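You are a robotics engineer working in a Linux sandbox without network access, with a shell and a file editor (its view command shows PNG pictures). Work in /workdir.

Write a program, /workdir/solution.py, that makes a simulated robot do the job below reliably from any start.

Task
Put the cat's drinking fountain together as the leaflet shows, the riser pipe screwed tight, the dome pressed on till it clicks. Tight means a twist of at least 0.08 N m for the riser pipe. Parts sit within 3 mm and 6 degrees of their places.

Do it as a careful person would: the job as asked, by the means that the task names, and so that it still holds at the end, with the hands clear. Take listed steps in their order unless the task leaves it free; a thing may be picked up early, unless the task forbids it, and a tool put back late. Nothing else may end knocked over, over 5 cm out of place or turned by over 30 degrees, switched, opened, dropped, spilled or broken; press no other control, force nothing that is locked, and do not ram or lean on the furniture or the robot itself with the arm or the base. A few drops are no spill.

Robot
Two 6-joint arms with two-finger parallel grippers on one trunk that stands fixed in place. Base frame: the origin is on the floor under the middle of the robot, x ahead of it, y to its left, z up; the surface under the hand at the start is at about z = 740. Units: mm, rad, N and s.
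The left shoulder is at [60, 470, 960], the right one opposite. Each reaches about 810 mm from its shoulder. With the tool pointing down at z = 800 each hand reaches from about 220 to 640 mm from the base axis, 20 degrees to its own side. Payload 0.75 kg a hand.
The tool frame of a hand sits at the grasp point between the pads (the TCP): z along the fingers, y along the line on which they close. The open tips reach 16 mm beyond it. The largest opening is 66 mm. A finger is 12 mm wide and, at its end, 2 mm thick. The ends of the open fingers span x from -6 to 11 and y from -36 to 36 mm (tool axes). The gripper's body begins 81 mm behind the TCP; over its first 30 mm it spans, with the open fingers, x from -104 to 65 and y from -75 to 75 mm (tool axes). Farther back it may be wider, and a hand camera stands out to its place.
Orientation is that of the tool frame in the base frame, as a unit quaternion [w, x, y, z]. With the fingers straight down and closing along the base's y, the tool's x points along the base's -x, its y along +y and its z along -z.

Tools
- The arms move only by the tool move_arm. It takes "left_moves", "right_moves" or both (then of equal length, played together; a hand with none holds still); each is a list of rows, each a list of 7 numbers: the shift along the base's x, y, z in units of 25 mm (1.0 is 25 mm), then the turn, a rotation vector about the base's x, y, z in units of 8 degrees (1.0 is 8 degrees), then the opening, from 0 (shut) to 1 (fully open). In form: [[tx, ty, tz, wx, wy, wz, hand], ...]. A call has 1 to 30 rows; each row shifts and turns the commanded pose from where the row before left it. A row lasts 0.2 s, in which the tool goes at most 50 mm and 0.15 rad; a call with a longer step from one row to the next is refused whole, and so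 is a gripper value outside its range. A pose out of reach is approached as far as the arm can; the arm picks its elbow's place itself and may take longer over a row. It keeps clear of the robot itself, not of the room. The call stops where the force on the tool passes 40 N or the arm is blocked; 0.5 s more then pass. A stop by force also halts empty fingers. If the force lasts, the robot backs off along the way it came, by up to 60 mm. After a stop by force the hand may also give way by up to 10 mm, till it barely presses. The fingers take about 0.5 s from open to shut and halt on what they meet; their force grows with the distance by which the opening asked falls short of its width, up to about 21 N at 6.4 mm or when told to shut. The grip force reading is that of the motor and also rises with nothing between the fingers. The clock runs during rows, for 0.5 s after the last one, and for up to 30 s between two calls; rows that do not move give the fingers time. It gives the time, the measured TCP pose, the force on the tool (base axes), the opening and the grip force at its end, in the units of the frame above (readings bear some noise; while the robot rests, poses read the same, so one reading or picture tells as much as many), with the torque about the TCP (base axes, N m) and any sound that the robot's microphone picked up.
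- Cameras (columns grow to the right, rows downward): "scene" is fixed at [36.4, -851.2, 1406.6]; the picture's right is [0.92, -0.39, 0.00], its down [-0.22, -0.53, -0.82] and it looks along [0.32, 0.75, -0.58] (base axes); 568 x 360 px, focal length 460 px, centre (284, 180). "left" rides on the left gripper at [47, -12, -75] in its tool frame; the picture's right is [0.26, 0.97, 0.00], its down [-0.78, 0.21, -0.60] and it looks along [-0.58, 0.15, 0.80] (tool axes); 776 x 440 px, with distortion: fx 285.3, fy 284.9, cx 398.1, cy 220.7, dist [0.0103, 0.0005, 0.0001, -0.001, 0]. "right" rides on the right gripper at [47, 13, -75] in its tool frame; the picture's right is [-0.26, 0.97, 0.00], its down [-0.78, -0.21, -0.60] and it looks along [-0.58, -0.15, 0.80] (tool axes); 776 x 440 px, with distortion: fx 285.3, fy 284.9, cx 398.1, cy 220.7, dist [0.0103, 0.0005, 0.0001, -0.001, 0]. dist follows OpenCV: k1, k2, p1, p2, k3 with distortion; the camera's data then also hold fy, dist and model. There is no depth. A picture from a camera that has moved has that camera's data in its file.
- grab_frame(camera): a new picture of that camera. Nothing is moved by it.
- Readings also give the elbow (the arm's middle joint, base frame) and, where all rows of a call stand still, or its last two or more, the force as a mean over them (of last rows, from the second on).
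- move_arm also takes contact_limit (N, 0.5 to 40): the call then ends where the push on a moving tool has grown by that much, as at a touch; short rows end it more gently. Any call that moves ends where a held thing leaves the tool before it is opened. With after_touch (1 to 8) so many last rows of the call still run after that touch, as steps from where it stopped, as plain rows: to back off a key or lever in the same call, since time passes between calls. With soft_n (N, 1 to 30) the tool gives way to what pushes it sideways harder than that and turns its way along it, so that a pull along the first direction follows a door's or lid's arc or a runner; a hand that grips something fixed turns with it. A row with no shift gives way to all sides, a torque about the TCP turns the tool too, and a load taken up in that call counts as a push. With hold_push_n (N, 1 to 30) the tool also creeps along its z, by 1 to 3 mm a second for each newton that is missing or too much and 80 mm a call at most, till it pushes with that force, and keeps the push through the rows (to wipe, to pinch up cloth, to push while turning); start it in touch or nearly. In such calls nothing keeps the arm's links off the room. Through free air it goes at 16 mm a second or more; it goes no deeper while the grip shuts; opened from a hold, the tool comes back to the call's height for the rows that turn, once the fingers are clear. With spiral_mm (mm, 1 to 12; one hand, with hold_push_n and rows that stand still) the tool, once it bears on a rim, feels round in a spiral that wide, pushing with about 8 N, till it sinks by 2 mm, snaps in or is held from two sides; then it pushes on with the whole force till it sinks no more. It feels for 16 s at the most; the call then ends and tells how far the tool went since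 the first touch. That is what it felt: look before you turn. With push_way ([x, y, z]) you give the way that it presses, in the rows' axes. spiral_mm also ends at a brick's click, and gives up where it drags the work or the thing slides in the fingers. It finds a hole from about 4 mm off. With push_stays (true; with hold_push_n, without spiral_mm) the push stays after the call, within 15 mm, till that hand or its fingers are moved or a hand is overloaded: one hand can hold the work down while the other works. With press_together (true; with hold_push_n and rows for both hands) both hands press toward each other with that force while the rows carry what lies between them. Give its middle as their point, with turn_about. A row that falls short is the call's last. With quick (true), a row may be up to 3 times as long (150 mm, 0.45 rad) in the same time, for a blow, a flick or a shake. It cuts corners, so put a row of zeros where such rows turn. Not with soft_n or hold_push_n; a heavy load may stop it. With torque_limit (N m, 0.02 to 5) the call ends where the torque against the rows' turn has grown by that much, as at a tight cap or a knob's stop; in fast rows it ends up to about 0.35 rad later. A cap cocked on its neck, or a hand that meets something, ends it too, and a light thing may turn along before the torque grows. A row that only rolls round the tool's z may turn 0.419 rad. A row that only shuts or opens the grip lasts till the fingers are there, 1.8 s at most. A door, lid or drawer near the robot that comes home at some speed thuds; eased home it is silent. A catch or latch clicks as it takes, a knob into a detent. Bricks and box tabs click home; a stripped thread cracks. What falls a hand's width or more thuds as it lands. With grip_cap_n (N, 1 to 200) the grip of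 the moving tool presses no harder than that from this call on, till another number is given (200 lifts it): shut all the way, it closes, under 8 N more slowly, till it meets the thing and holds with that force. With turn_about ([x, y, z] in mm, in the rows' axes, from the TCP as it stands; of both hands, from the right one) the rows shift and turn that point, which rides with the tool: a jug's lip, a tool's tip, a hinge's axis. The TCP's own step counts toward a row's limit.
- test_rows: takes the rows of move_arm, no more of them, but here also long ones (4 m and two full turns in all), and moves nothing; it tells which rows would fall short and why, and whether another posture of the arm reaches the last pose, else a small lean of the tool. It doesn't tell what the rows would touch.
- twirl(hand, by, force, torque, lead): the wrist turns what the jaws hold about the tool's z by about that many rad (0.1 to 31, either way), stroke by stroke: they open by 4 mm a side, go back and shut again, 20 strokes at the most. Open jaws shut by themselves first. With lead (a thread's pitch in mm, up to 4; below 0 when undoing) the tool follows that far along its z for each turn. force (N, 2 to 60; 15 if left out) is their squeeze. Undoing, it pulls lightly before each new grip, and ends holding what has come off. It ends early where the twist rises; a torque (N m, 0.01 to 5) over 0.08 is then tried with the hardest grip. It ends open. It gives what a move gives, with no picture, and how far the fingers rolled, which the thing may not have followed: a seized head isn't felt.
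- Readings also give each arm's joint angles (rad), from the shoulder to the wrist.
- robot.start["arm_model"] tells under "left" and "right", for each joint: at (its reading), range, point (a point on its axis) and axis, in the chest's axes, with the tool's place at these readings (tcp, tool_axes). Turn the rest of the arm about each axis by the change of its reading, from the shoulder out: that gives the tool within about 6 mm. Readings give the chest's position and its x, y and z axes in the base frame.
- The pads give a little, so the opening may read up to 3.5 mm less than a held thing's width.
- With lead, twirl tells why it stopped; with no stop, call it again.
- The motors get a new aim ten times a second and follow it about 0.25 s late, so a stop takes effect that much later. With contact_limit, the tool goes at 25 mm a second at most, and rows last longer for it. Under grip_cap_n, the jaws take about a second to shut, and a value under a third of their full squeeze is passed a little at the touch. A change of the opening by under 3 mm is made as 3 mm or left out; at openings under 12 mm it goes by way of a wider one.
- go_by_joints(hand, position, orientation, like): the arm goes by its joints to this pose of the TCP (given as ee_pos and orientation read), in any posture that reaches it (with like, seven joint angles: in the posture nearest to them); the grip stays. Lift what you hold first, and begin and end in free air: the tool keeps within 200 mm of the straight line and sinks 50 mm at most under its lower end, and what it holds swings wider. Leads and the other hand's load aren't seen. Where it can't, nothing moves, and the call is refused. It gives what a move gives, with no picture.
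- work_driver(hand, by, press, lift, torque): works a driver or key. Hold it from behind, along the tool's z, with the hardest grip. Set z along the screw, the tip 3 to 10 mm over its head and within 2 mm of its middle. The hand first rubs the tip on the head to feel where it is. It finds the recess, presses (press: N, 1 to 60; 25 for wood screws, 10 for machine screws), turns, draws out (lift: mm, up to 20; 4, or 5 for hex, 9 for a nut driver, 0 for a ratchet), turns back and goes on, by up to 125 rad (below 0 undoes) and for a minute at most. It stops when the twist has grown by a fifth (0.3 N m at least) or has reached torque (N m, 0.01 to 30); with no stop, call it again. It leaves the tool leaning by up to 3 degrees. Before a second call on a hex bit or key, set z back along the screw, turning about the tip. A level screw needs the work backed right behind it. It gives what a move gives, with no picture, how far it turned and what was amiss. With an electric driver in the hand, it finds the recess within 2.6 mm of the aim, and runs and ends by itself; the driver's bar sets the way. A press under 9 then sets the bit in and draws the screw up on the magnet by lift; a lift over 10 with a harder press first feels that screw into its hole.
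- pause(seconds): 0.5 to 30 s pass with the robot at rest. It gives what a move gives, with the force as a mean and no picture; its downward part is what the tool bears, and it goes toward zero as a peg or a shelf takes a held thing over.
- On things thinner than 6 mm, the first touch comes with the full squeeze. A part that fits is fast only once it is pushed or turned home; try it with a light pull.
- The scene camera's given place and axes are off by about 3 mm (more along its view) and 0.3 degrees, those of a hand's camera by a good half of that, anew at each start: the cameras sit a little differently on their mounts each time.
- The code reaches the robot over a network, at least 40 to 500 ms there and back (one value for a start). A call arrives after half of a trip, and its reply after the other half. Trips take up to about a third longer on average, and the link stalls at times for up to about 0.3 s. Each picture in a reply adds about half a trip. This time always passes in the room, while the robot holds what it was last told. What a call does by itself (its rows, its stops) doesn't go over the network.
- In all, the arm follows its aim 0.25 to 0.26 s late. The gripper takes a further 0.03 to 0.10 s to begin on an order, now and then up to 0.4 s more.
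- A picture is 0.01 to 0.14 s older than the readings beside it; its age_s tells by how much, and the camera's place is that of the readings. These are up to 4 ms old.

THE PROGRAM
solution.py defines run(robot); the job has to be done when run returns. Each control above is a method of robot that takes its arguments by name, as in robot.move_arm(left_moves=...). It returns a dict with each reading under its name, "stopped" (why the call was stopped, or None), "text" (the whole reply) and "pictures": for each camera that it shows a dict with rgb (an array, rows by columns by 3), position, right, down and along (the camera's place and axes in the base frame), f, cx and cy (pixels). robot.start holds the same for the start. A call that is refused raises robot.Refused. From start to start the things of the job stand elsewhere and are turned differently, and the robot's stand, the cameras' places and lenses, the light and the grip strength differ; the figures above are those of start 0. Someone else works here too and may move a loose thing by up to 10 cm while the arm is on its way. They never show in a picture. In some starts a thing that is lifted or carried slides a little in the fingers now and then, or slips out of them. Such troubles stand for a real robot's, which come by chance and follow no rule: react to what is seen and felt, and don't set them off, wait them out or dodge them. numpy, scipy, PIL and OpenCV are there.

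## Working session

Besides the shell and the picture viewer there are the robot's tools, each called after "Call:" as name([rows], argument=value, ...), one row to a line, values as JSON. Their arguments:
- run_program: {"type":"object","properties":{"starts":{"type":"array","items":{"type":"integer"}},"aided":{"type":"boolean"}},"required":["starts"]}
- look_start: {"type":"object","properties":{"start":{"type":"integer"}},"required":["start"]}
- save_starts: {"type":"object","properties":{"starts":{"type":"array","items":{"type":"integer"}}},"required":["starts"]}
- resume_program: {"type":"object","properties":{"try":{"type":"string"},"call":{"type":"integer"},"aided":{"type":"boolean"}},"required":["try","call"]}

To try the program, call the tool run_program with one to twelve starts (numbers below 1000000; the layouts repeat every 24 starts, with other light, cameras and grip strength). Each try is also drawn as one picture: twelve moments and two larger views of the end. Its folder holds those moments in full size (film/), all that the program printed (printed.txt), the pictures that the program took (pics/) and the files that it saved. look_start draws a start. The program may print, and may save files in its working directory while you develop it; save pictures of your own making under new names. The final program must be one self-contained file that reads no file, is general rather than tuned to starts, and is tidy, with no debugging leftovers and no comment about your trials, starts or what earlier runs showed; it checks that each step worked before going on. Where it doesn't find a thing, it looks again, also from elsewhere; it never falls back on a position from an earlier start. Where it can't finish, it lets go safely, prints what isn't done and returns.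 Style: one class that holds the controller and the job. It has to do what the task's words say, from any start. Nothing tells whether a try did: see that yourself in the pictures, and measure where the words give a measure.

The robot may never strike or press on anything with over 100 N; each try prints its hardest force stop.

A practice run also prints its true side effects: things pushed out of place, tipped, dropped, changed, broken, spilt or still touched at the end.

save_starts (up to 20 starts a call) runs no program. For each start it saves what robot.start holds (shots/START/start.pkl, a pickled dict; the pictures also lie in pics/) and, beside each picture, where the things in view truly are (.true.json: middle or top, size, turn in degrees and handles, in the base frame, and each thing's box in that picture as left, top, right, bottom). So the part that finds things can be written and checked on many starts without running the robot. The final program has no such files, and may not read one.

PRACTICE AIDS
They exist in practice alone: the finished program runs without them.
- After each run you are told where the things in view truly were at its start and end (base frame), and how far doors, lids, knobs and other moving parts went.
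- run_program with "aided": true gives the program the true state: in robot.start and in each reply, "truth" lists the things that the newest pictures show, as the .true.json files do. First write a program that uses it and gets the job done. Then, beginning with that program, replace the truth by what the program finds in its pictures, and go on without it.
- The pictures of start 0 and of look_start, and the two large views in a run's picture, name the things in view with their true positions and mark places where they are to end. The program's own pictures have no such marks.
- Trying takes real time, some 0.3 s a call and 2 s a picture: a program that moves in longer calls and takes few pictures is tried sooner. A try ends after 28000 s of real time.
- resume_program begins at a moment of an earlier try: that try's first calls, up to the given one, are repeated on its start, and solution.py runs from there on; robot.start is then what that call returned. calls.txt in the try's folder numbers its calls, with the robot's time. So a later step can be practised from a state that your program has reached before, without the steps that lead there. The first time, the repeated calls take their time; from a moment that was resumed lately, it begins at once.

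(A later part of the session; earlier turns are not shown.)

View /workdir/runs/050_start124/film.png

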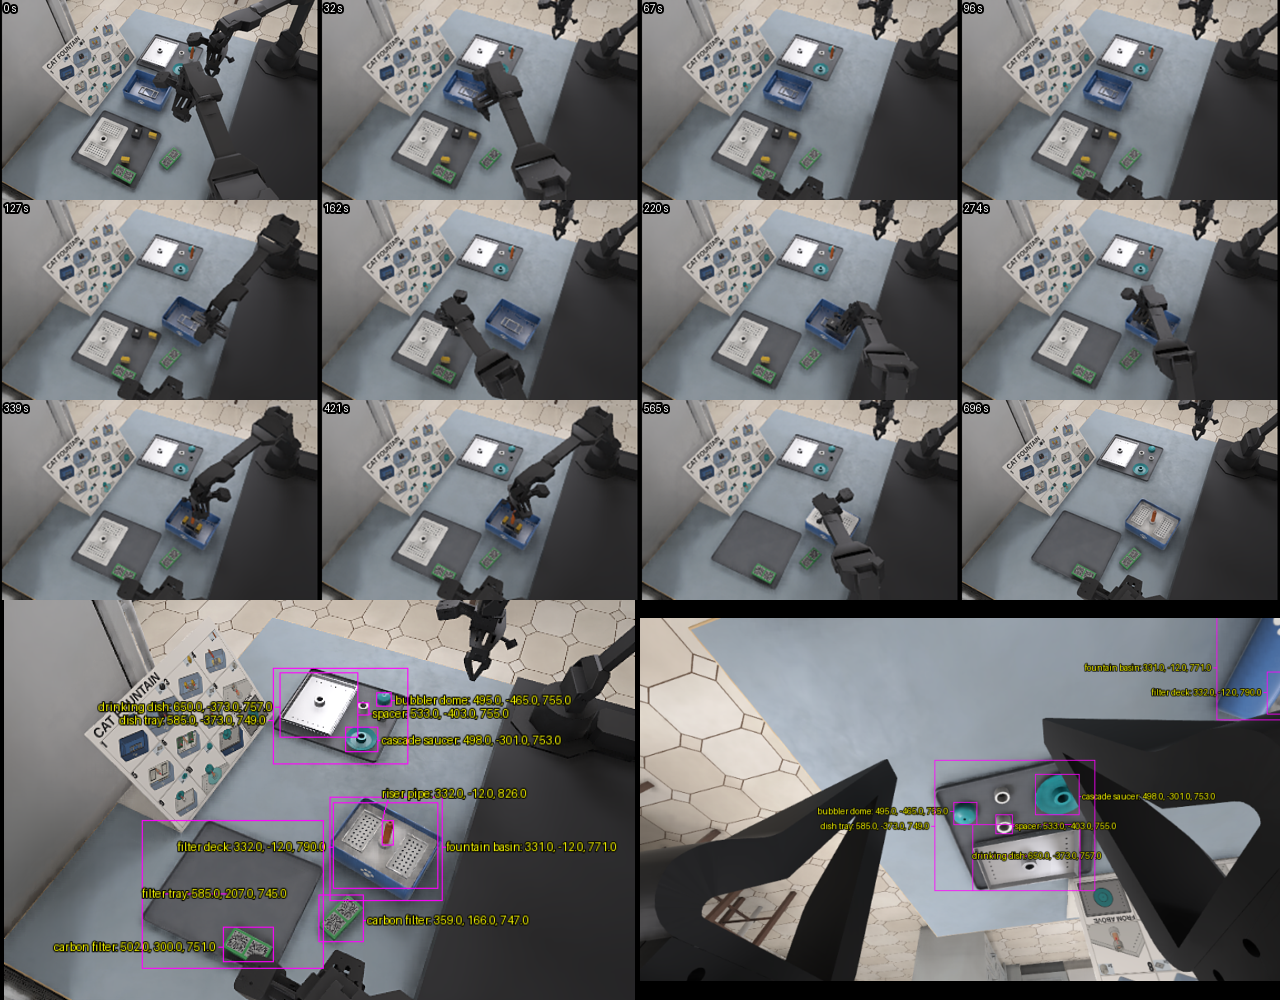

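```bash
cd /workdir; cat src/k_class.py src/p_job.py
```

```text
# -------------------------------------------------------------------------------------------- the job

ORDER = ('basin', 'pump', 'foam 1', 'foam 2', 'pipe', 'deck', 'filter 1', 'filter 2', 'dish', 'spacer', 'saucer', 'dome')
PARTS = ('basin', 'deck', 'dish', 'saucer', 'filter 1', 'filter 2', 'pipe', 'dome', 'foam 1', 'foam 2', 'pump', 'spacer')
TRAYS = {'tray 1': 'deck', 'tray 2': 'dish'}
FOUND_AFTER = {'tray 1': ['deck'], 'dish': ['deck'], 'tray 2': ['dish'], 'spacer': ['deck', 'dish', 'saucer'], 'dome': ['saucer']}
THINGS = PARTS + tuple(TRAYS) + ('socket',)

# An arm's error: joint offsets, their give under load, the camera's mount, and a rest that depends on the posture.
JOINTS, FLEX, MOUNT, DRIFT = slice(0, 6), slice(6, 12), slice(12, 18), slice(18, 24)
ARM_SPREAD = np.r_[.02, .02, .02, .05, .03, .035, 0, .0015, .0025, .01, .01, 0, 1.5, 1.5, 1.8, .003, .003, .003,
                   .5, .5, .5, .0015, .0015, .0015]
PICTURE_SPREAD = np.r_[.1, .1, .15, .0007, .0007, .0007]
SLIP_SPREAD = np.r_[.4, .25, .4, .007, .025, .007]
OUTLINE_SPREAD = np.r_[.12, .12, .25, .003, .003, .001]
FIRST_WEIGHT, FAR_WEIGHT = .03, .1      # what a first sighting, and a later one from afar, count for

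MASSES = {'pump': .07, 'deck': .13, 'dish': .19}
SAFE_HEIGHT = 925.
PITCH, TIGHT, BEARING = 1.5, .08, 2.5   # the pipe's thread in mm, its least twist in N m, the push on it in N
PAD = np.array([3.8, 0, 10.])           # where the fingers grip, in the tool's axes


def pocket(height, length, width, inset=4.2, beyond=0.):
    """A close fit round a part's foot, met at that height above the seat; a size of 0 says that there is play that way."""
    size = np.array([length, width])
    return Record(height=height, past=max(height - 3.5, 3.6), corner=size / 2, tilt=np.minimum(5.5 / np.maximum(size, 1), .21),
                  inset=inset, beyond=beyond, dip=3.8, back=6, play=0)


def peg(height, radius):
    """A close fit in a part's bore."""
    return Record(height=height, past=height - 2.5, corner=np.full(2, .7 * radius), tilt=np.full(2, .085),
                  inset=-1.1, beyond=0., dip=2.5, back=6, play=0)


def wide(height, play=2., depth=2.5, back=6):
    """A fit that is met by sight and passed at that depth; a part that catches is drawn back and tried aside by the play."""
    return Record(height=height, past=height - depth, corner=np.zeros(2), inset=0, back=back, play=play)


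def task(on, seats, gates, width, hold, force, yaws=(0, np.pi), leans=(0, .1, .2, .3, .4, .5, .6, -.1, -.2), give=0):
    """How a part goes in: its seats on another part, the fits on its way down, and how it is held; the first lean is the best."""
    return Record(on=on, seats=seats, gates=gates, width=width, hold=hold, force=force, yaws=yaws, leans=leans, give=give)


ROUND = np.arange(24) * np.pi / 12
TASKS = {
    'pump': task('basin', [(0, 0, 6)], [pocket(9, 44, 36)], 36, (0, 0, 22), 200),
    'foam': task('basin', [(34.55, 0, 6), (-34.55, 0, 6)], [pocket(9, 16, 0, 3.2, 1.8)], 32.5, (0, 0, 21), 12, give=4.5),
    'pipe': task('pump', [(0, 0, 32.4)], [wide(9, .7, 4, 1)], 16, (0, 0, 72), 200, ROUND, (0,)),
    'deck': task('basin', [(0, 0, 42)], [wide(91), peg(80, 8.5), wide(20)], 30, (0, 0, 13), 200, ROUND),
    'filter': task('deck', [(55, 0, 4.6), (-55, 0, 4.6)], [pocket(4.2, 45, 90)], 45, (-20, 0, 14), 12,
                   (np.pi / 2, -np.pi / 2), (.26, .35, .45, .55, .18, .1, 0)),
    'dish': task('basin', [(0, 0, 56)], [wide(73), peg(61.5, 8.5), wide(6)], 29.4, (0, 0, 19), 200, ROUND),
    'spacer': task('dish', [(0, 0, 26)], [wide(51), peg(40, 9)], 27, (0, 0, 13), 15, ROUND),
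    'saucer': task('spacer', [(0, 0, 22)], [wide(29), peg(18, 9)], 26.8, (0, 0, 14), 15, ROUND),
    'dome': task('pipe', [(0, 0, 85)], [wide(10)], 39.6, (0, 0, 9), 200, ROUND),
}


def shape_of(name, held=False):
    kind = name.split()[0]
    return held and SHAPES.get('held ' + kind) or SHAPES[kind]


class Fountain:
    """The belief about arms and parts, the arms' control, and the job's steps."""

    def __init__(self, robot):
        self.robot = robot
        self.arms = {
            hand: Record(name=hand, slot=24 * k, error=np.zeros(24), q=None, read_bias=np.zeros(6), opening=FULL_OPENING,
                         calibrated=False,
                         lead=np.c_[np.zeros(6), SLACK], lead_cov=np.array([np.diag([0, (.2 * s) ** 2]) for s in SLACK]))
            for k, hand in enumerate(HANDS)}
        self.things = {name: Record(name=name, slot=48 + 6 * k, shape=shape_of(name), task=TASKS.get(name.split()[0]),
                                    parent=None, offset=None, clarity=0., seat=None, home=None, higher=0., failed=[])
                       for k, name in enumerate(THINGS)}
        self.covariance = np.diag(np.r_[ARM_SPREAD, ARM_SPREAD, np.zeros(6 * len(THINGS))] ** 2)
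        self.done, self.seen, self.clicked, self.witness = [], {}, False, None
        self.take_readings(robot.start)
        for hand, arm in self.arms.items():
            arm.mount = inverse(forward(hand, arm.q)) @ make_view(robot.start['pictures'][hand]).pose
            self.find_aim(hand)

    # ------------------------------------------------------------------------------------------ belief

    def weight(self, hand, q):
        return weight_torque(hand, q, sum(MASSES.get(name, 0) for name, thing in self.things.items() if thing.parent == hand))

    def joint_error(self, hand, q):
        error = self.arms[hand].error
        return error[JOINTS] + error[FLEX] * (self.weight(hand, q) - USUAL_LOAD)

    def tool(self, hand):
        """Where the tool truly is."""
        arm = self.arms[hand]
        return nudged(forward(hand, arm.q + self.joint_error(hand, arm.q)), arm.error[DRIFT])

    def joints_for(self, hand, T):
        """The joint readings at which the tool truly is at T."""
        q = solve_joints(hand, nudged(T, -self.arms[hand].error[DRIFT]))
        return q - self.joint_error(hand, q - self.arms[hand].error[JOINTS])

    def note_joints(self, hand, q):
        """Takes new joint angles; what was learnt of the error at the old ones fades with the way gone."""
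        arm = self.arms[hand]
        if arm.q is not None:
            kept = np.exp(-np.linalg.norm((q - arm.q) * [1, 1, .6, .6, .4, .3]) / .5)
            own = arm.slot + np.arange(24)[DRIFT]
            arm.error[DRIFT] *= kept
            self.covariance[own] *= kept
            self.covariance[:, own] *= kept
            self.covariance[own, own] += (1 - kept ** 2) * ARM_SPREAD[DRIFT] ** 2
        arm.q = q

    def where(self, name):
        if name is None or name in HANDS:
            return self.tool(name) if name else np.eye(4)
        return self.where(self.things[name].parent) @ self.things[name].offset

    def sensitivity(self, name, point):
        """The twist, at a point, of a tool or thing per change of the belief."""
        rates = np.zeros((6, len(self.covariance)))
        if name in HANDS:
            arm = self.arms[name]
            J = jacobian(name, arm.q + self.joint_error(name, arm.q))
            rates[:, arm.slot:arm.slot + 24] = np.c_[J, J * (self.weight(name, arm.q) - USUAL_LOAD), np.zeros((6, 6)), np.eye(6)]
        elif name:
            thing = self.things[name]
            rates = self.sensitivity(thing.parent, self.where(name)[:3, 3])
            rates[:, thing.slot:thing.slot + 6] = in_axes(self.where(thing.parent))
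        return carry_over(point - self.where(name)[:3, 3]) @ rates

    def attach(self, name, parent, T, spread):
        """Believes afresh that a thing is at T, and that it goes along with parent: a hand, a thing or None."""
        thing = self.things[name]
        own = thing.slot + np.arange(6)
        base = self.where(parent)
        axes = in_axes(base)
        thing.parent, thing.offset, thing.shape = parent, inverse(base) @ T, shape_of(name, parent in HANDS)
        self.covariance[own] = self.covariance[:, own] = 0
        self.covariance[np.ix_(own, own)] = axes.T @ np.diag(np.square(spread)) @ axes

    def loosen(self, name, spread):
        """Allows for a thing's having moved; what is held moves about the pads, in the tool's axes."""
        thing = self.things[name]
        own = thing.slot + np.arange(6)
        rates = carry_over(thing.offset[:3, 3] - PAD) if thing.parent in HANDS else in_axes(self.where(thing.parent)).T
        self.covariance[np.ix_(own, own)] += rates @ np.diag(np.square(spread)) @ rates.T

    def forget(self, name):
        thing = self.things[name]
        thing.parent, thing.offset, thing.shape, thing.clarity = None, None, shape_of(name), 0.

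    def known(self, name):
        thing = self.things[name]
        return thing.offset is not None and (thing.parent not in self.things or self.known(thing.parent))

    def fingers(self, hand):
        return [(FINGERS[side], self.tool(hand) @ pose((0, side * self.arms[hand].gap / 2, 0))) for side in (1, -1)]

    # ------------------------------------------------------------------------------------------ seeing

    def take_view(self, hand, picture=None):
        arm = self.arms[hand]
        view = make_view(picture or self.robot.grab_frame(camera=hand)['pictures'][hand])
        q = solve_joints(hand, view.pose @ inverse(arm.mount))
        arm.read_bias += .5 * (q - arm.read - arm.read_bias)
        self.note_joints(hand, q)
        view.hand, view.pose = hand, self.camera(hand)
        rows, columns = view.rgb.shape[:2]
        pixels = np.stack(np.meshgrid(np.arange(2, columns, 4), np.arange(2, rows, 4)), -1).reshape(-1, 2)
        far = np.c_[(pixels - view.centre) / view.focal, np.ones(len(pixels))] * 200
        free = in_sight(view, view.pose, far, [(shape, T, 3.) for shape, T in self.fingers(hand)])
        view.free = cv2.resize(np.float32(free).reshape(-1, len(range(2, columns, 4))), (columns, rows))
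        return view

    def camera(self, hand):
        arm = self.arms[hand]
        return self.tool(hand) @ nudged(arm.mount, arm.error[MOUNT])

    def camera_sensitivity(self, hand):
        rates = self.sensitivity(hand, self.camera(hand)[:3, 3])
        rates[:, self.arms[hand].slot + np.arange(24)[MOUNT]] = in_axes(self.tool(hand))
        return rates

    def screens(self, but=()):
        """All that may hide something, with the margins to keep from it."""
        return ([(shape, T, 2.5) for hand in HANDS for shape, T in self.fingers(hand)]
                + [(thing.shape, self.where(name), 1.) for name, thing in self.things.items()
                   if self.known(name) and name not in but and name not in TRAYS])

    def match(self, view, shapes, poses, rates, screens, starts=None, **options):
        """Fits shapes whose poses depend on the belief by these rates; changes nothing."""
        view.pose = self.camera(view.hand)
        rates = np.vstack([self.camera_sensitivity(view.hand)] + rates)
        covariance = rates @ self.covariance @ rates.T + np.diag(np.r_[PICTURE_SPREAD, np.tile(OUTLINE_SPREAD, len(shapes))] ** 2)
        if starts is None:
            starts = []
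            for k, (shape, T) in enumerate(zip(shapes, poses), 1):
                relative = np.zeros((6, len(covariance)))
                relative[:, :6], relative[:, 6 * k:6 * k + 6] = -carry_over(T[:3, 3] - view.pose[:3, 3]), np.eye(6)
                spread = np.sqrt(np.diag(relative @ covariance @ relative.T))
                pixel = np.linalg.norm(T[:3, 3] - view.pose[:3, 3]) / view.focal[0]
                span = 3 * spread[:3].max()
                starts.append(align(view, shape, T, span, min(3 * spread[5], np.pi / 2)) if span > 7 * pixel else T)
        result = fit(view, shapes, poses, starts, covariance, screens, **options)
        result.rates, result.covariance = rates, covariance
        result.sought = [start is not T for start, T in zip(starts, poses)]
        return result

    def match_things(self, view, names, starts=None, shapes=None):
        poses = [self.where(name) for name in names]
        return self.match(view, shapes or [self.things[name].shape for name in names], poses,
                          [self.sensitivity(name, T[:3, 3]) for name, T in zip(names, poses)], self.screens(names), starts)

    def absorb(self, view, result, weight=1.):
        """Corrects the belief by a match."""
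        link = self.covariance @ result.rates.T
        gain = weight * link @ np.linalg.inv(np.eye(len(result.matrix)) + weight * result.matrix @ result.covariance)
        change = gain @ result.vector
        self.covariance -= gain @ result.matrix @ link.T
        self.covariance = (self.covariance + self.covariance.T) / 2
        for arm in self.arms.values():
            arm.error += change[arm.slot:arm.slot + 24]
        for thing in self.things.values():
            if thing.offset is not None:
                thing.offset = nudged(thing.offset, change[thing.slot:thing.slot + 6])
        view.pose = self.camera(view.hand)

    def shown(self, view, name, but=()):
        """How many points of a thing's outline the picture should show, and what share of all they are."""
        T = self.where(name)
        points = outline(view, self.things[name].shape, T, 4.)[0]
        count = in_sight(view, T, points, self.screens([name, *but])).sum()
        return count, count / max(len(points), 1)

    def calibrate_camera(self, view):
        """Tells from the open fingers how the camera sits on its hand."""
        shapes, poses = map(list, zip(*self.fingers(view.hand)))
        rates = [self.sensitivity(view.hand, T[:3, 3]) for T in poses]
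        result = self.match(view, shapes, poses, rates, [], poses, reaches=(16, 10, 6, 3.5, 2))
        if min(score.share for score in result.scores) > .75 and result.surprise < 40:
            self.absorb(view, result)
            return True
        return False

    def is_landmark(self, view, name):
        """Whether a thing is seen from near and steep enough to go by; the pipe gives way to a part held on it."""
        ray, held = view.pose[:3, 3] - self.where(name)[:3, 3], self.held_by(view.hand)
        if name == 'pipe' and held and self.things[held].shape.bore:
            if (np.abs(self.where(held)[:3, 3] - self.where(name)[:3, 3]) < (10, 10, 80)).all():
                return False
        return np.linalg.norm(ray) < min(520, 2.2 * ray[2])

    def observe(self, view, wanted=None, weight=1.):
        """Corrects the belief by the things that the picture shows as expected; tells which these are."""
        names = [name for name in PARTS if self.known(name) and self.shown(view, name)[0] >= 16
                 and (name == wanted or self.is_landmark(view, name))]
        while names:
            result = self.match_things(view, names)
            shares = [score.share * (score.count >= 12) - (.5 + .16 * sought if name == 'basin' else .7)
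                      for name, score, sought in zip(names, result.scores, result.sought)]
            if min(shares) >= 0:
                self.absorb(view, result, weight)
                self.seen = {name: score.share for name, score in zip(names, result.scores)}
                return names
            del names[int(np.argmin(shares))]
        self.seen = {}
        return names

    def ground(self, name, x, y):
        """The height of what a loose thing stands on, and the doubt about it."""
        if name == 'basin' or name in TRAYS:
            return TABLE, .1
        if name in TRAYS.values():
            return TABLE + 4, .3
        trays = [transform(inverse(self.where(tray)), (x, y, TABLE)) for tray in TRAYS if self.known(tray)]
        if any((np.abs(point) < SHAPES['tray'].high).all() for point in trays):
            return TABLE + 4, .3
        return (TABLE, .3) if len(trays) == 2 else (TABLE + 2, 2)

    def detect(self, view, name):
        """Seeks a thing that stands anywhere in the picture; an earlier sighting that was clearer stands."""
        if not all(map(self.known, FOUND_AFTER.get(name, ()))):
            return
        thing = self.things[name]
        shape = Record(**{**vars(thing.shape), 'curves': thing.shape.plain})
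        earlier, thing.offset = (thing.offset, self.covariance.copy()), None
        if name in TRAYS:
            places, span = [self.where(TRAYS[name])[:2, 3]], 100
        else:
            places, span = blobs(view, shape, self.screens(), 3), shape.mark[4]
        rates = self.camera_sensitivity(view.hand)[2]
        best, zoom = None, .045 * (np.sqrt(rates @ self.covariance @ rates) * shape.radius > 300)
        for x, y in places:
            start = align(view, shape, upright(x, y, self.ground(name, x, y)[0]), span, np.pi / 2, zoom)
            height, doubt = self.ground(name, *start[:2, 3])
            T = drawn_in(view, start, (height - start[2, 3]) / (view.pose[2, 3] - start[2, 3]))
            spread = [30, 30, doubt, .002, .002, .3]
            self.attach(name, None, T, spread)
            result = self.match_things(view, [name], [start], [shape])
            score, visible = result.scores[0], self.shown(view, name, self.done)[1]
            clarity = (score.share - .6) * np.sqrt(score.count)
            enough = visible > .45 and score.share > 1 - .45 * visible if name in TRAYS else visible > .6 and score.share > .7
            if enough and score.count >= 16 and result.surprise < 30 and clarity > thing.clarity:
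                thing.clarity, best = clarity, (T, spread, result)
        thing.offset, self.covariance = earlier
        if best:
            self.attach(name, None, *best[:2])
            self.absorb(view, best[2], FIRST_WEIGHT)

    def follow_slide(self, view, name):
        """Finds a held, firm part that has slid down the fingers or swung between them."""
        def merit(trial):
            return trial.scores[0].share * (trial.scores[0].count >= 16) - .004 * trial.surprise

        thing, before = self.things[name], self.covariance
        least = max(merit(self.match_things(view, [name])) + .1, .58)
        if least > .97 or thing.task.give:
            return
        self.covariance = before.copy()
        self.loosen(name, [2.5, .4, 4, .01, .12, .01])
        pads = self.tool(view.hand) @ pose(PAD)
        trials = [self.match_things(view, [name], [pads @ pose((0, 0, drop), rot_y(swing)) @ inverse(pads) @ self.where(name)])
                  for drop, swing in product((0, 3.5, 7), (0, .12, -.12, .24, -.24))]
        best, self.covariance = max(trials, key=merit), before
        if merit(best) > least:
            thing.offset = inverse(self.tool(view.hand)) @ view.pose @ inverse(best.camera) @ best.poses[0]
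            self.loosen(name, 2 * SLIP_SPREAD)

    def sight(self, hand, name):
        """Takes a picture and tells whether it shows a thing, allowing for its having shifted a little."""
        view = self.take_view(hand)
        if self.things[name].parent == hand:
            self.follow_slide(view, name)
        if name in self.observe(view, name):
            return True
        if not self.known(name) or self.shown(view, name)[0] < 16:
            return False
        before, trials = self.covariance, []
        for size, least in ((0, .38 if name == 'basin' else .48), (3, .6), (10, .66)):
            tipping = .01 * size * (self.things[name].parent is not None)
            self.covariance = before.copy()
            self.loosen(name, size * SLIP_SPREAD if self.things[name].parent in HANDS
                        else [size, size, 50 * tipping, tipping, tipping, .02 * size])
            result = self.match_things(view, [name])
            trials.append((result.scores[0].share * (result.scores[0].count >= 12) - least, self.covariance, result))
        merit, covariance, result = max(trials, key=lambda trial: trial[0])
        self.covariance = covariance if merit >= 0 else before
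        if merit >= 0:
            self.absorb(view, result)
            self.seen[name] = result.scores[0].share
        return merit >= 0
    # ----------------------------------------------------------------------------------------- finding

    def search(self, view, wanted):
        """Seeks the wanted things in a picture; a sighting stays in doubt till a second picture bears it out."""
        arm = self.arms[view.hand]
        if arm.gap > 60 and not arm.calibrated:
            arm.calibrated = self.calibrate_camera(view)
        for name in self.observe(view, weight=FAR_WEIGHT):
            self.things[name].clarity = np.inf
        doubtful = [name for name in wanted if self.things[name].clarity < np.inf]
        for name in doubtful:
            if self.known(name) and name in PARTS and self.shown(view, name)[1] > .8 and self.is_landmark(view, name):
                self.forget(name)
        for name in sorted(doubtful, key=self.known):
            self.detect(view, name)

    def survey(self, wanted, thorough=False):
        """Looks over the table, from more and more places, till the wanted things are found."""
        first = [(300, 270, 1000, .26, -.25, FULL_OPENING), (370, 270, 1000, .26, 0, 0), (490, 270, 990, .26, 0, 0),
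                 (380, 90, 980, .6, -.15, FULL_OPENING)]
        more = [(240, 270, 1000, .26, 0, 0), (530, 270, 1000, .26, .17, 0), (330, 430, 980, 0, -.25, FULL_OPENING),
                (450, 400, 930, 0, -.1, FULL_OPENING), (430, 180, 930, .4, -.1, FULL_OPENING),
                (260, 60, 960, 1, -.2, FULL_OPENING)]
        for places in (first, more):
            for hand in HANDS:
                for x, y, z, yaw, lean, opening in places:
                    if all(map(self.known, wanted)) and not (thorough and places is first):
                        return True
                    self.arms[hand].opening = opening
                    self.travel(hand, within_reach(hand, pointing_down((x, y * SIDE[hand], z), -yaw * SIDE[hand], lean)))
                    self.search(self.take_view(hand), wanted)
        return all(map(self.known, wanted))

    def find(self, name):
        if not self.known(name) and not self.survey([name]):
            raise RuntimeError(f"I can't find the {name}")

    def approach(self, name, plan):
        """Brings a hand over a loose part as plan(name) says, and follows the part if it has been moved."""
        for _ in range(5):
            self.find(name)
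            way = plan(name)
            hand, expected = way.hand, self.where(name)
            self.arms[hand].opening = FULL_OPENING
            self.travel(hand, raised(expected @ way.grip, 45))
            self.loosen(name, [1, 1, 0, 0, 0, .01])
            if self.sight(hand, name):
                change = difference(self.where(name), expected)
                if np.linalg.norm(change[:2]) < 12 and (abs(change[5]) < .15 or self.things[name].shape.is_round):
                    return way
            else:
                self.travel(hand, within_reach(hand, pose((0, 0, 170)) @ expected @ way.grip))
                self.forget(name)
                self.search(self.take_view(hand), [name])
        raise RuntimeError(f"I can't get a good look at the {name}")

    def take_hold(self, name, way, width, force):
        """Goes down onto a part and shuts the fingers; tells whether it is between them."""
        hand = way.hand
        self.arms[hand].opening = way.opening
        self.move(hand, raised(self.where(name) @ way.grip, 14), step=15)
        self.loosen(name, [.5, .5, 0, 0, 0, .005])
        if not (self.sight(hand, name) and self.settle(hand, self.where(name) @ way.grip)):
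            return False
        self.grip(hand, 0, force)
        return -5 < self.arms[hand].gap - width < 2

    def let_go(self, hand, opening, height=45):
        self.grip(hand, opening)
        self.move(hand, within_reach(hand, raised(self.tool(hand), height), 592), step=12)

    # ------------------------------------------------------------------------------------------- basin

    def basin_clearance(self, T):
        """How far the basin at T would be from the trays, the loose parts and the robot's base."""
        rim = transform(T, BASIN_RIM)
        gaps = [distance_to(thing.shape, self.where(name), rim) - (0 if name in TRAYS else 10)
                for name, thing in self.things.items()
                if self.known(name) and name != 'basin' and self.where(name)[2, 3] < TABLE + 3]
        return min(gaps + [rim[:, 0].min() - BASE_FRONT])

    def strain(self, T):
        """By how much the arms would be overstretched, or cramped by their base, in fitting the parts to a basin at T."""
        reaches = [np.linalg.norm(T[:3, 3] + (0, 0, 370) - shoulder(hand)) for hand in HANDS]
        filters = [hand for hand in HANDS if SIDE[hand] * self.where('deck')[1, 3] > 0]
        reaches += [min(np.linalg.norm(transform(T, (x, y, 280)) - shoulder(hand)) for y in (90, -90) for hand in filters)
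                    for x in (55, -55)]
        return max(max(reaches) - 575, 290 + 15 * abs(T[0, 0]) - T[0, 3])

    def plan_drag(self, name):
        """A spot for the basin, a free way there, and the hold on its wall that gets it farthest along that way."""
        start = self.where(name)
        spots = [upright(x, y, TABLE, yaw_of(start) + turn)
                 for x, y, turn in product(range(295, 350, 10), range(-50, 61, 10), np.arange(-4, 5) * .2)]
        spots = [(max(self.strain(T), -20) + 15 * abs(difference(T, start)[5]), T) for T in spots]
        spots = [(cost + 1.5 * max(0, 18 - self.basin_clearance(T)), T) for cost, T in sorted(spots, key=lambda s: s[0])[:250]]
        routes = []
        for cost, spot in sorted(spots, key=lambda s: s[0])[:6]:
            for share, aside in product((.6, .9), (0, 20, -20, 40, -40)):
                via = nudged(start, share * difference(spot, start) + [0, aside, 0, 0, 0, 0])
                path = between(start, via, 20) + between(via, spot, 20)
                routes.append((cost + .1 * abs(aside) + 2 * max(0, 12 - min(map(self.basin_clearance, path[1:]))), path))
        path, holds = min(routes, key=lambda r: r[0])[1], []
        pull = path[-1][:2, 3] - start[:2, 3]
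        pull /= np.linalg.norm(pull) + 1e-9
        for hand, wall, along, sense, lean in product(HANDS, range(4), (0, 20, -20, 40, -40), (0, np.pi), np.arange(0, .7, .1)):
            pads = pointing_down((along, 98.7 if wall % 2 else 73.7, 54), sense, lean)
            grip = upright(0, 0, 0, wall * np.pi / 2) @ pads @ pose(-PAD)
            if self.reaches(hand, start @ grip, .05) and self.reaches(hand, raised(start @ grip, 45), .02):
                way = list(takewhile(lambda T: self.reaches(hand, T @ grip, .03), path))
                lever = (start @ grip)[:2, 3] - start[:2, 3]
                if way:
                    cost = (abs(lever[0] * pull[1] - lever[1] * pull[0]) + 15 * (lever @ pull < 0) + 60 * lean
                            + .5 * np.linalg.norm(way[-1][:2, 3] - path[-1][:2, 3]) + 40 * (len(way) < min(3, len(path))))
                    holds.append((cost, Record(hand=hand, grip=grip, opening=36, path=way)))
        if not holds:
            raise RuntimeError("I can't reach the basin")
        return min(holds, key=lambda h: h[0])[1]

    def drag(self, way):
        """Slides the held basin along a way, pulling as hard as its friction takes."""
        hand, path = way.hand, way.path
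        held = inverse(self.where('basin')) @ self.tool(hand)
        for pull in (6., 8.):
            poses = [self.tool(hand)] + [T @ held for T in path]
            poses = poses[:1] + [T for A, B in zip(poses, poses[1:]) for T in between(A, B, 10)]
            steps = np.diff([T[:3, 3] for T in poses], axis=0) * [1, 1, 0]
            pushes = pull * steps / (np.linalg.norm(steps, axis=1)[:, None] + 1e-9)
            if not self.drive(hand, [self.joints_for(hand, T) for T in poses[1:]], free=False, push=pushes):
                break
            path = path[-1:]
            if np.linalg.norm(difference(self.tool(hand), poses[-1])[:2]) < 7:
                break
        T = self.tool(hand) @ inverse(held)
        self.attach('basin', None, upright(*T[:2, 3], TABLE, yaw_of(T)), [10, 10, .1, .002, .002, .15])

    def draw_basin_near(self):
        """Slides the basin to where both hands can work in it from above."""
        for tolerance in (0, 5, 8, 12, 15, 15):
            if self.strain(self.where('basin')) < tolerance:
                return
            way = self.approach('basin', self.plan_drag)
            hand = way.hand
            if self.take_hold('basin', way, 2.5, 200):
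                self.drag(way)
            self.let_go(hand, 30)
            self.arms[hand].opening = FULL_OPENING
            self.travel(hand, within_reach(hand, pointing_down((*self.where('basin')[:2, 3], 900), -SIDE[hand], -.2)))
            if not self.sight(hand, 'basin'):
                self.forget('basin')
                if not self.survey(['basin']):
                    break
        raise RuntimeError("I can't draw the basin near")
```

```bash
cd /workdir; sed -n 130,302p runs/050_start124/calls.txt | paste - - - - | column -t; ls runs/050_start124/pics | grep png | tr '\n' ' '; cat mo.py
```

```text
000_left.png 000_right.png 000_scene.png 004_left.png 007_left.png 010_left.png 013_left.png 017_right.png 020_right.png 023_right.png 026_right.png 030_left.png 033_left.png 035_left.png 038_left.png 041_left.png 043_left.png 047_right.png 050_right.png 052_right.png 055_right.png 057_right.png 069_right.png 073_left.png 075_left.png 078_left.png 085_left.png 087_left.png 092_left.png 098_left.png 103_left.png 106_left.png 108_left.png 114_left.png 116_left.png 118_left.png 124_left.png 130_left.png 132_left.png 134_left.png 141_left.png 143_left.png 148_left.png 153_left.png 159_left.png 162_right.png 165_right.png 167_right.png 173_right.png 175_right.png 177_right.png 179_right.png 181_right.png 183_right.png 190_right.png 209_right.png 211_right.png 213_right.png 238_right.png 240_right.png 254_right.png 269_right.png 283_right.png 287_left.png 289_left.png 291_left.png 298_left.png 301_left.png 303_left.png 305_left.png 307_left.png 310_left.png 315_left.png 317_left.png 320_left.png 325_left.png 327_left.png 331_right.png 334_right.png 337_right.png 340_left.png 342_left.png 344_left.png 346_left.png 349_right.png 351_right.png 353_right.png 356_right.png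 359_left.png 361_left.png 363_left.png 365_left.png 367_left.png 369_left.png 373_right.png 375_right.png 377_right.png 379_right.png 381_right.png 383_right.png import sys,cv2,numpy as np,glob
d=sorted(glob.glob(f'/workdir/runs/{sys.argv[1]}*'),key=len)[0]; ims=[cv2.imread(f'{d}/ov/{int(n):03d}.jpg') for n in sys.argv[2:]]
while len(ims)%2 and len(ims)>1: ims.append(ims[0]*0)
cv2.imwrite('/workdir/pics/a.png',np.vstack([np.hstack(ims[k:k+2]) for k in range(0,len(ims),2)]))bash: column: command not found
```

```bash
cd /workdir; sed -n 236,302p runs/050_start124/calls.txt | paste - - - - ; python - <<'E'
import cv2,numpy as np
d='runs/050_start124/pics/'
ns=['305_left','307_left','310_left','315_left','317_left','320_left','325_left','327_left','331_right','334_right','337_right','340_left']
ims=[]
for n in ns:
    im=cv2.resize(cv2.imread(d+n+'.png'),(582,330)); cv2.putText(im,n,(5,20),0,.7,(0,255,255),2); ims.append(im)
cv2.imwrite('pics/a.png',np.vstack([np.hstack(ims[k:k+3]) for k in range(0,12,3)]))
E
```

```text
236 487.2 s move_arm	237 488.7 s move_arm	238 490.2 s move_arm	239 491.7 s move_arm
240 493.1 s move_arm	241 495.2 s move_arm	242 496.7 s move_arm	243 496.9 s grab_frame
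244 501.5 s move_arm	245 506.9 s move_arm	246 507.1 s grab_frame	247 513.9 s move_arm
248 514.0 s grab_frame	249 516.2 s move_arm	250 516.4 s grab_frame	251 518.5 s move_arm
252 520.0 s move_arm	253 521.4 s move_arm	254 522.5 s move_arm	255 524.6 s move_arm
256 526.5 s move_arm	257 526.6 s grab_frame	258 533.8 s move_arm	259 534.0 s grab_frame
260 537.0 s move_arm	261 537.2 s grab_frame	262 539.7 s move_arm	263 539.9 s grab_frame
264 543.5 s move_arm	265 543.6 s grab_frame	266 546.7 s move_arm	267 548.1 s move_arm
268 548.3 s grab_frame	269 551.2 s move_arm	270 552.7 s move_arm	271 554.8 s move_arm
272 556.5 s move_arm	273 556.6 s grab_frame	274 560.6 s move_arm	275 560.8 s grab_frame
276 565.1 s move_arm	277 565.3 s grab_frame	278 569.7 s move_arm	279 571.1 s move_arm
280 573.2 s move_arm	281 574.7 s move_arm	282 574.8 s grab_frame	283 577.8 s move_arm
284 578.0 s grab_frame	285 580.0 s test_rows	286 585.5 s move_arm	287 589.9 s move_arm
288 590.0 s grab_frame	289 591.6 s test_rows	290 594.5 s move_arm	291 594.6 s grab_frame
292 598.8 s move_arm	293 599.0 s grab_frame	294 603.6 s move_arm	295 605.7 s move_arm
296 605.9 s grab_frame	297 608.9 s move_arm	298 609.0 s grab_frame	299 612.2 s move_arm
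300 612.4 s grab_frame	301 616.1 s move_arm	302 616.2 s grab_frame	
```

View /workdir/pics/a.png

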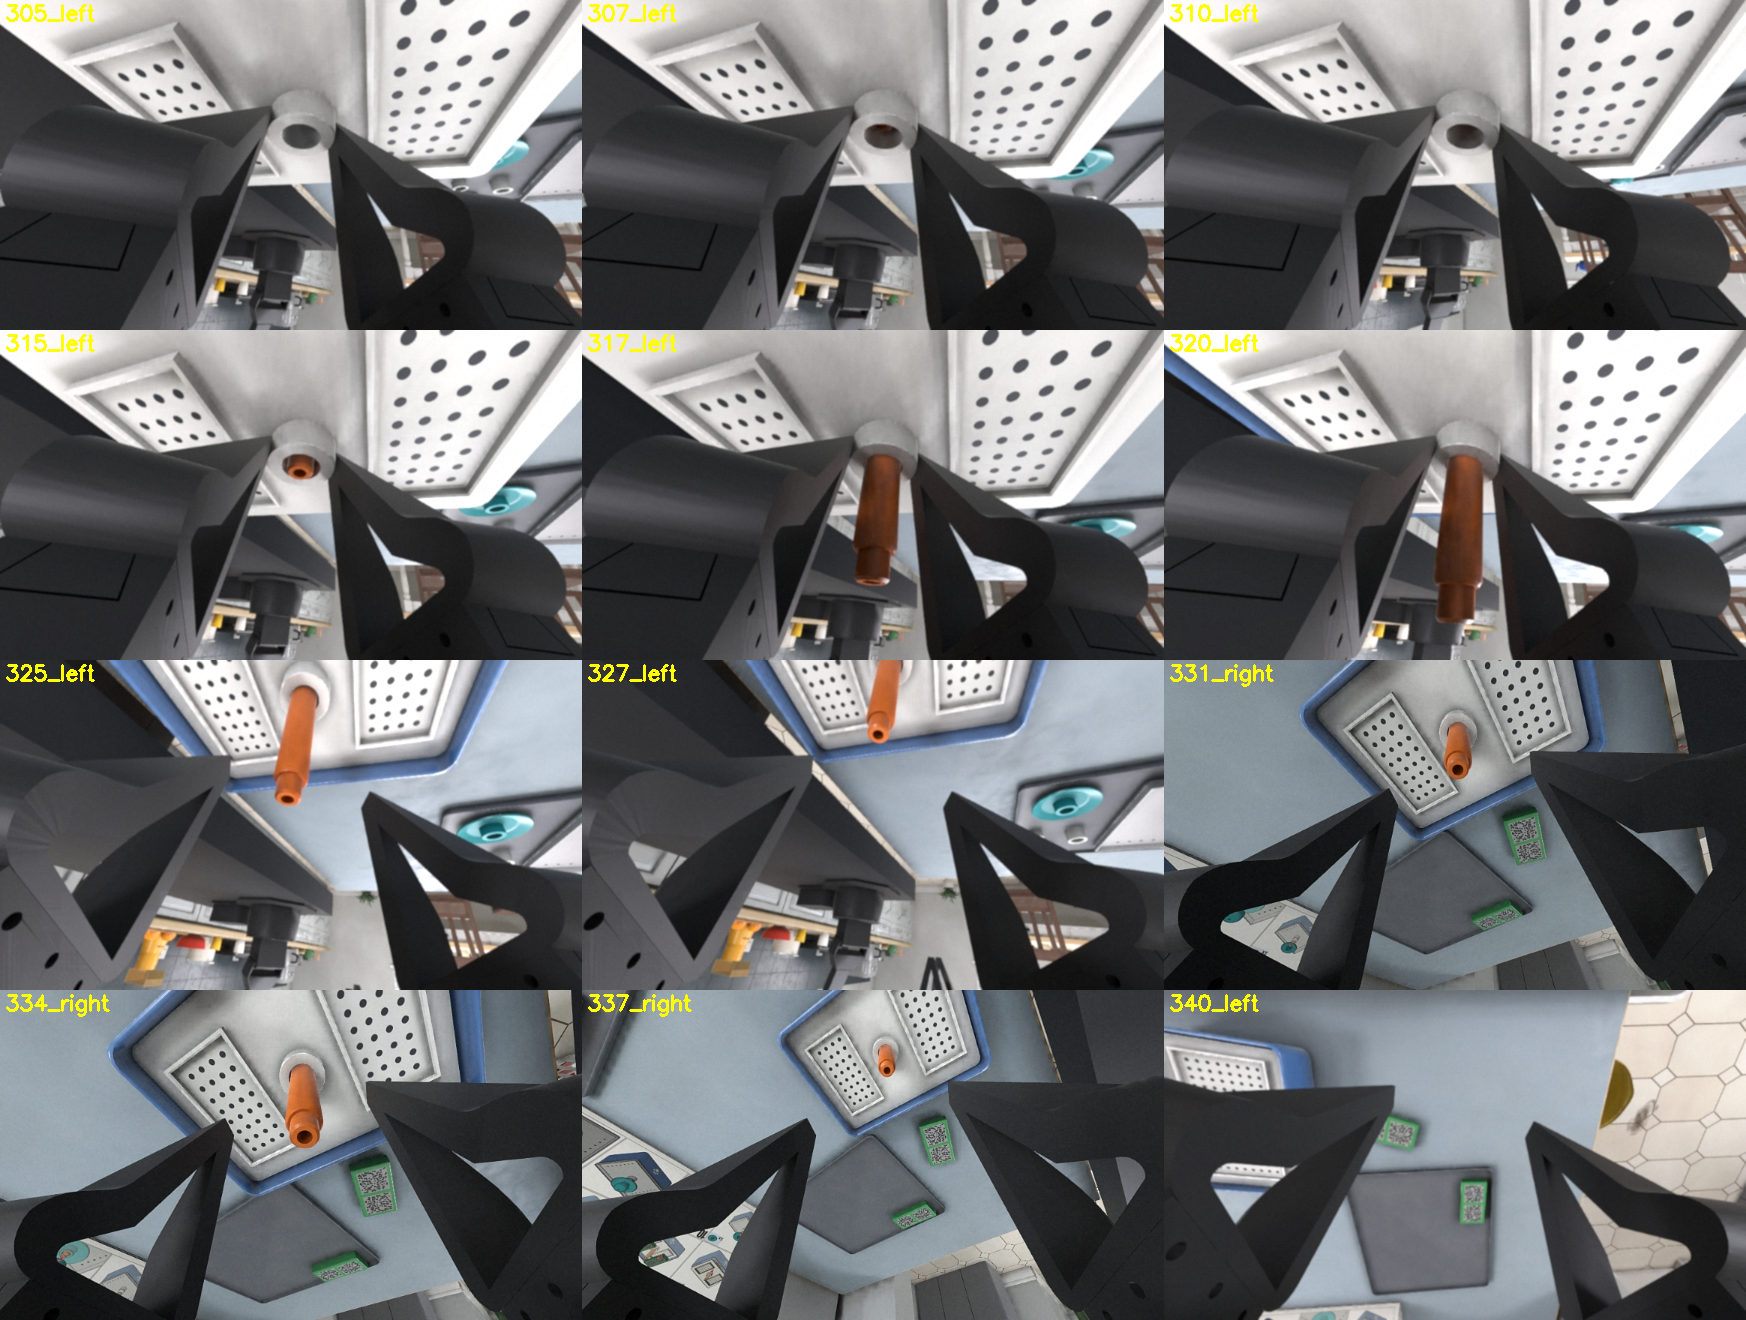

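```bash
cd /workdir; cat dev.py | head -150; cat build.py; cat off.py
```

```text
# ------------------------------------------------------------------------------------ development only
import pickle, time, traceback, os
np.set_printoptions(precision=1, suppress=True, linewidth=200)
NAMES={'fountain basin':'basin','water pump':'pump','foam block':'foam','filter deck':'deck','carbon filter':'filter','drinking dish':'dish','spacer':'spacer','cascade saucer':'saucer','riser pipe':'pipe','bubbler dome':'dome'}
def tw(t): return np.r_[t[:3], np.degrees(t[3:])]
def overlay(f, view, sc=1):
    im=cv2.resize(view.rgb.astype(np.uint8),None,fx=sc,fy=sc,interpolation=cv2.INTER_CUBIC); view.pose=f.camera(view.hand)
    for n in f.things:
        if not f.known(n): continue
        s,T=f.things[n].shape,f.where(n)
        P,_,m,w,_=find_edges(view,s,T,f.screens([n]),2.5); uv=project(view,transform(inverse(view.pose)@T,P))
        for u,mm,ww in zip(uv,m,w): cv2.circle(im,tuple(np.round(((u+.5)*sc-.5)*8).astype(int)),7,(0,255,0) if ww>.2 and np.linalg.norm(u-mm)<1.2 else (255,0,0),-1,cv2.LINE_AA,3)
    return im
class Tap:
    def __init__(s, robot, n=0): s.r=robot; s.start=robot.start; s.n=n; s.log=[]; s.Refused=robot.Refused; s.truth=None; s.before=None
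    def __getattr__(s, name):
        def call(**k):
            if s.before: s.before()
            r=getattr(s.r,name)(**k); s.n+=1
            e=dict(r); e['pictures']={c:{a:b for a,b in p.items() if a!='rgb'} for c,p in r.get('pictures',{}).items()}
            s.log.append((s.n,name,k,e))
            if name=='grab_frame' and 'truth' in r: s.truth=r['truth']
            extra=[l for l in r.get('text','').split('\n') if l and not l.startswith(('stops so far','left_','right_','left joints','right joints','chest','clock','truth'))]
            if name!='grab_frame' and (extra or r.get('stopped')) and extra!=['every row is in reach']: print(f'   [{s.n}] {name}',r.get('stopped'),extra)
            return r
        return call
class Dev(Fountain):
    pending=None; last=None; quiet=False
    def flush(s):
        if s.pending:
            n,v=s.pending; s.pending=None; os.makedirs('ov',exist_ok=True); im=overlay(s,v)
            cv2.putText(im,str(n),(5,430),0,.7,(255,255,0),2); cv2.imwrite(f'ov/{n:03d}.jpg',im[...,::-1],[1,92])
    def take_view(s,hand,picture=None):
        v=super().take_view(hand,picture); s.pending=s.robot.n,v; os.makedirs('st',exist_ok=True); s.dump(f'st/{s.robot.n:03d}.pkl'); return v
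    def dump(s,fn):
        d={k:v for k,v in s.__dict__.items() if k not in('robot','pending','last','reply','quiet')}
        d['things']={n:Record(**{k:v for k,v in t.__dict__.items() if k not in('shape','task')}) for n,t in s.things.items()}
        pickle.dump(d,open(fn,'wb'))
    def match(s,*a,**k): s.last=super().match(*a,**k); return s.last
    def match_things(s,view,names,starts=None,shapes=None):
        r=super().match_things(view,names,starts,shapes); r.names=list(names)
        if VERBOSE and starts is None: print('        try',[(n,c.count,round(float(c.share),2)) for n,c in zip(names,r.scores)],round(r.surprise))
        elif VERBOSE and r.scores[0].share>.5: print('        cand',names,r.poses[0][:2,3],r.scores[0].count,round(float(r.scores[0].share),2),round(r.surprise),round(s.shown(view,names[0])[1],2))
        return r
    def absorb(s,view,r,*a):
        if not s.quiet: print(f'   [{s.robot.n}] {view.hand} saw',' '.join(f'{n}:{c.count}/{c.share:.2f}' for n,c in zip(getattr(r,'names',['f','f']),r.scores)),'S',round(r.surprise),'cam',tw(difference(r.camera,view.pose)))
        super().absorb(view,r,*a)
    def sight(s,hand,name):
        ok=super().sight(hand,name)
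        if not ok: print(f'   [{s.robot.n}] NOT SEEN',name)
        return ok
    def drive(s,hand,path,*a,**k):
        ok=super().drive(hand,path,*a,**k); arm=s.arms[hand]
        if not s.quiet: print(f'   [{s.robot.n}] {hand} at',s.tool(hand)[:3,3],'miss',tw(difference(forward(hand,arm.q),forward(hand,path[-1]))),'gap',arm.gap,'F',s.reply[hand+'_contact_force'],'t',s.reply['clock'],'' if ok else 'STOPPED')
        return ok
    def grip(s,hand,opening,*a,**k):
        super().grip(hand,opening,*a,**k); print(f'   [{s.robot.n}] {hand} grip',opening,'gap',s.arms[hand].gap,s.reply[hand+'_grip_force'])
    def offset_from_seat(s,name):
        m=super().offset_from_seat(name)
        if not s.quiet: print(f'      {name} off seat',tw(m))
        return m
    def plan_grip(s,name):
        w=super().plan_grip(name); print('   plan',name,w.hand,'cost',round(w.cost),'lean',round(np.pi-tilt_of(w.grip),2),'seat',w.seat[:3,3],round(yaw_of(w.seat),2),'room',round(s.room(s.where(name)@w.grip,w.opening,[name]),1),round(s.room(s.where(s.things[name].task.on)@w.seat@w.grip,s.things[name].task.width+6,[name]),1)); return w
    def tuck(s,hand,name,gate,attempt): print('    tuck',name,gate.height,attempt); return super().tuck(hand,name,gate,attempt)
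    def press(s,hand,name): s.checkpoint('press'); return super().press(hand,name)
    def twist(s,*a):
        q=s.quiet; s.quiet=True; t=super().twist(*a); s.quiet=q; print(f'      [{s.robot.n}] twist',np.round(a[2][-1],2),round(t,3)); return t
    def compare(s):
        for n in ORDER[:len(s.done)+1][-3:]:
            ts=[t for t in s.robot.truth or [] if NAMES.get(t['name'])==n.split()[0]]
            if s.known(n) and ts:
                T=s.where(n); t=min(ts,key=lambda t:np.hypot(*(T[:2,3]-t['centre'][:2])))
                if np.hypot(*(T[:2,3]-t['centre'][:2]))<60: print('      truth',n,t['centre'],t['foot_top_z'],t['yaw'],t['tilt'],'err',T[:3,3]-[*t['centre'][:2],t['foot_top_z'][0]],round((np.degrees(yaw_of(T))-t['yaw']+90)%180-90,1))
    def checkpoint(s,tag):
        s.flush(); s.compare(); print(f'=== {tag} at call {s.robot.n}, t {s.reply["clock"]}')
        s.dump(f'state_{s.robot.n}.pkl')
    def draw_basin_near(s): s.checkpoint('basin'); super().draw_basin_near()
    def put(s,hand,name):
        s.checkpoint('put '+name)
        if STOP=='put '+name: raise SystemExit
        if EXP: return experiment(s,hand,name)
        return super().put(hand,name)
    def pick(s,name): return s.things[name].parent if s.things[name].parent in HANDS else super().pick(name)
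    def work(s):
        try:
            if not RESUME: return super().work()
            if not s.done: s.draw_basin_near(); s.done.append('basin')
            for name in ORDER[len(s.done):]: s.install(name); s.done.append(name)
        except RuntimeError: raise
        except Exception: traceback.print_exc(file=__import__('sys').stdout); raise
    def install(s,name):
        s.checkpoint(name)
        if name==STOP: raise SystemExit
        super().install(name)
def run(robot):
    import sys; real=sys.stdout; sys.stdout=open('log.txt','w',buffering=1)
    if RESUME:
        f=Dev.__new__(Dev); f.__dict__.update(pickle.load(open(RESUME[0],'rb'))); f.robot=Tap(robot,RESUME[1]); f.reply=robot.start; f.clicked=False; f.witness=getattr(f,'witness',None)
        if f.known('pump') and f.things['pump'].parent and not f.done: f.done=['basin']
        for n,t in f.things.items(): t.shape=shape_of(n,t.parent in HANDS); t.task=TASKS.get(n.split()[0]); t.higher=getattr(t,'higher',0); t.failed=getattr(t,'failed',[])
    else: f=Dev(Tap(robot))
    f.robot.before=f.flush
    try: f.run()
    except SystemExit: pass
    except Exception: traceback.print_exc(file=__import__('sys').stdout)
    f.checkpoint('end')
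    for a in f.arms.values(): print(a.error*np.r_[[1000]*12,1,1,1,[1000]*3,1,1,1,[1000]*3],(a.lead*1000).T.ravel())
    st=dict(robot.start); st['pictures']={c:{a:b for a,b in p.items() if a!='rgb'} for c,p in st.get('pictures',{}).items()}
    pickle.dump((st,f.robot.log),open('log.pkl','wb'))
    sys.stdout=real; print('done up to',f.done[-1:])
import glob,sys,argparse
a=argparse.ArgumentParser(); a.add_argument('-r',nargs=2); a.add_argument('-s'); a.add_argument('-e'); a.add_argument('-v',action='store_true'); a.add_argument('-f',action='store_true'); a=a.parse_args()
src=''.join(open(f).read() for f in sorted(glob.glob('/workdir/src/*.py')))
if not a.f:
    res=(sorted(glob.glob(f'/workdir/runs/{a.r[0]}*/state_{a.r[1]}.pkl'),key=len)[0],int(a.r[1])) if a.r else None
    src+=f'\nRESUME={res!r}; STOP={a.s!r}; VERBOSE={a.v}; EXP={a.e!r}\n'+open('/workdir/dev.py').read()+(open(a.e).read() if a.e else '')
compile(src,'s','exec'); open('/workdir/solution.py','w').write(src)
"""offline helpers"""
import pickle,json,time,sys,glob
src=''.join(open(f).read() for f in sorted(glob.glob('/workdir/src/*.py')))
exec(compile(src,'main','exec'))
np.set_printoptions(precision=1,suppress=True,linewidth=200)
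NAMES={'fountain basin':'basin','water pump':'pump','foam block':'foam','filter deck':'deck','carbon filter':'filter','drinking dish':'dish','spacer':'spacer','cascade saucer':'saucer','riser pipe':'pipe','bubbler dome':'dome','dish tray':'tray','filter tray':'tray'}
def draw(f,view,names=None,sc=1):
    im=cv2.resize(view.rgb.astype(np.uint8),None,fx=sc,fy=sc,interpolation=cv2.INTER_CUBIC); view.pose=f.camera(view.hand)
    items=[(f.things[n].shape,f.where(n),f.screens([n])) for n in names or f.things if f.known(n)]+[(s,T,[]) for s,T in f.fingers(view.hand)]
    for s,T,scr in items:
        P,n,m,w,_=find_edges(view,s,T,scr,2.5); uv=project(view,transform(inverse(view.pose)@T,P))
        for u,mm,ww in zip(uv,m,w): cv2.circle(im,tuple(np.round(((u+.5)*sc-.5)*8).astype(int)),7,(0,255,0) if ww>.2 and np.linalg.norm(u-mm)<1.2 else (255,0,0),-1,cv2.LINE_AA,3)
    return im
def mont(ims,out,cols=2):
    h,w=ims[0].shape[:2]; M=np.zeros((h*((len(ims)+cols-1)//cols),w*cols,3),np.uint8)
    for k,i in enumerate(ims): M[h*(k//cols):h*(k//cols)+i.shape[0],w*(k%cols):w*(k%cols)+i.shape[1]]=i
    cv2.imwrite(out,M[...,::-1])
def truth_of(s):
    th={}
    for c in ('scene','left','right'):
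        for t in json.load(open(f'/workdir/shots/{s}/pics/000_{c}.true.json'))['things']: th[t['name'],tuple(t['centre'])]=t
    return name_truth(th.values())
def name_truth(ts):
    out={}
    for t in ts:
        n=NAMES.get(t['name'])
        if n in('foam','filter','tray'): n+=' 2' if n+' 1' in out else ' 1'
        if n: out[n]=upright(*t['centre'][:2],t['foot_top_z'][0],np.radians(t['yaw']))
    return out

_logs={}
def load(run,call,state=None):
    """belief and view at a grab_frame call"""
    d=sorted(glob.glob(f'/workdir/runs/{run}*'),key=len)[0]
    if d not in _logs: _logs[d]=pickle.load(open(d+'/log.pkl','rb'))
    st,log=_logs[d]; grabs=[e for e in log if e[1]=='grab_frame']
    k=[e[0] for e in grabs].index(call); files=sorted([f for f in glob.glob(d+'/pics/*.png') if not f.split('/')[-1].startswith('000')],key=lambda f:int(f.split('/')[-1].split('_')[0]))
    hand=grabs[k][2]['camera']; pic=dict(grabs[k][3]['pictures'][hand]); fn=files[k-len(grabs)]; assert hand in fn
    pic['rgb']=cv2.imread(fn)[...,::-1]
    f=Fountain.__new__(Fountain); f.__dict__.update(pickle.load(open(d+(f'/state_{state}.pkl' if state else f'/st/{call:03d}.pkl'),'rb')))
    for n,t in f.things.items(): t.shape=shape_of(n,t.parent in HANDS); t.task=TASKS.get(n.split()[0])
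    if state: f.take_readings([e for e in log if e[0]<call and e[1]!='grab_frame'][-1][3])
    f.truth=grabs[k][3].get('truth')
    return f,f.take_view(hand,pic)
def tw(t): return np.r_[t[:3], np.degrees(t[3:])]
```

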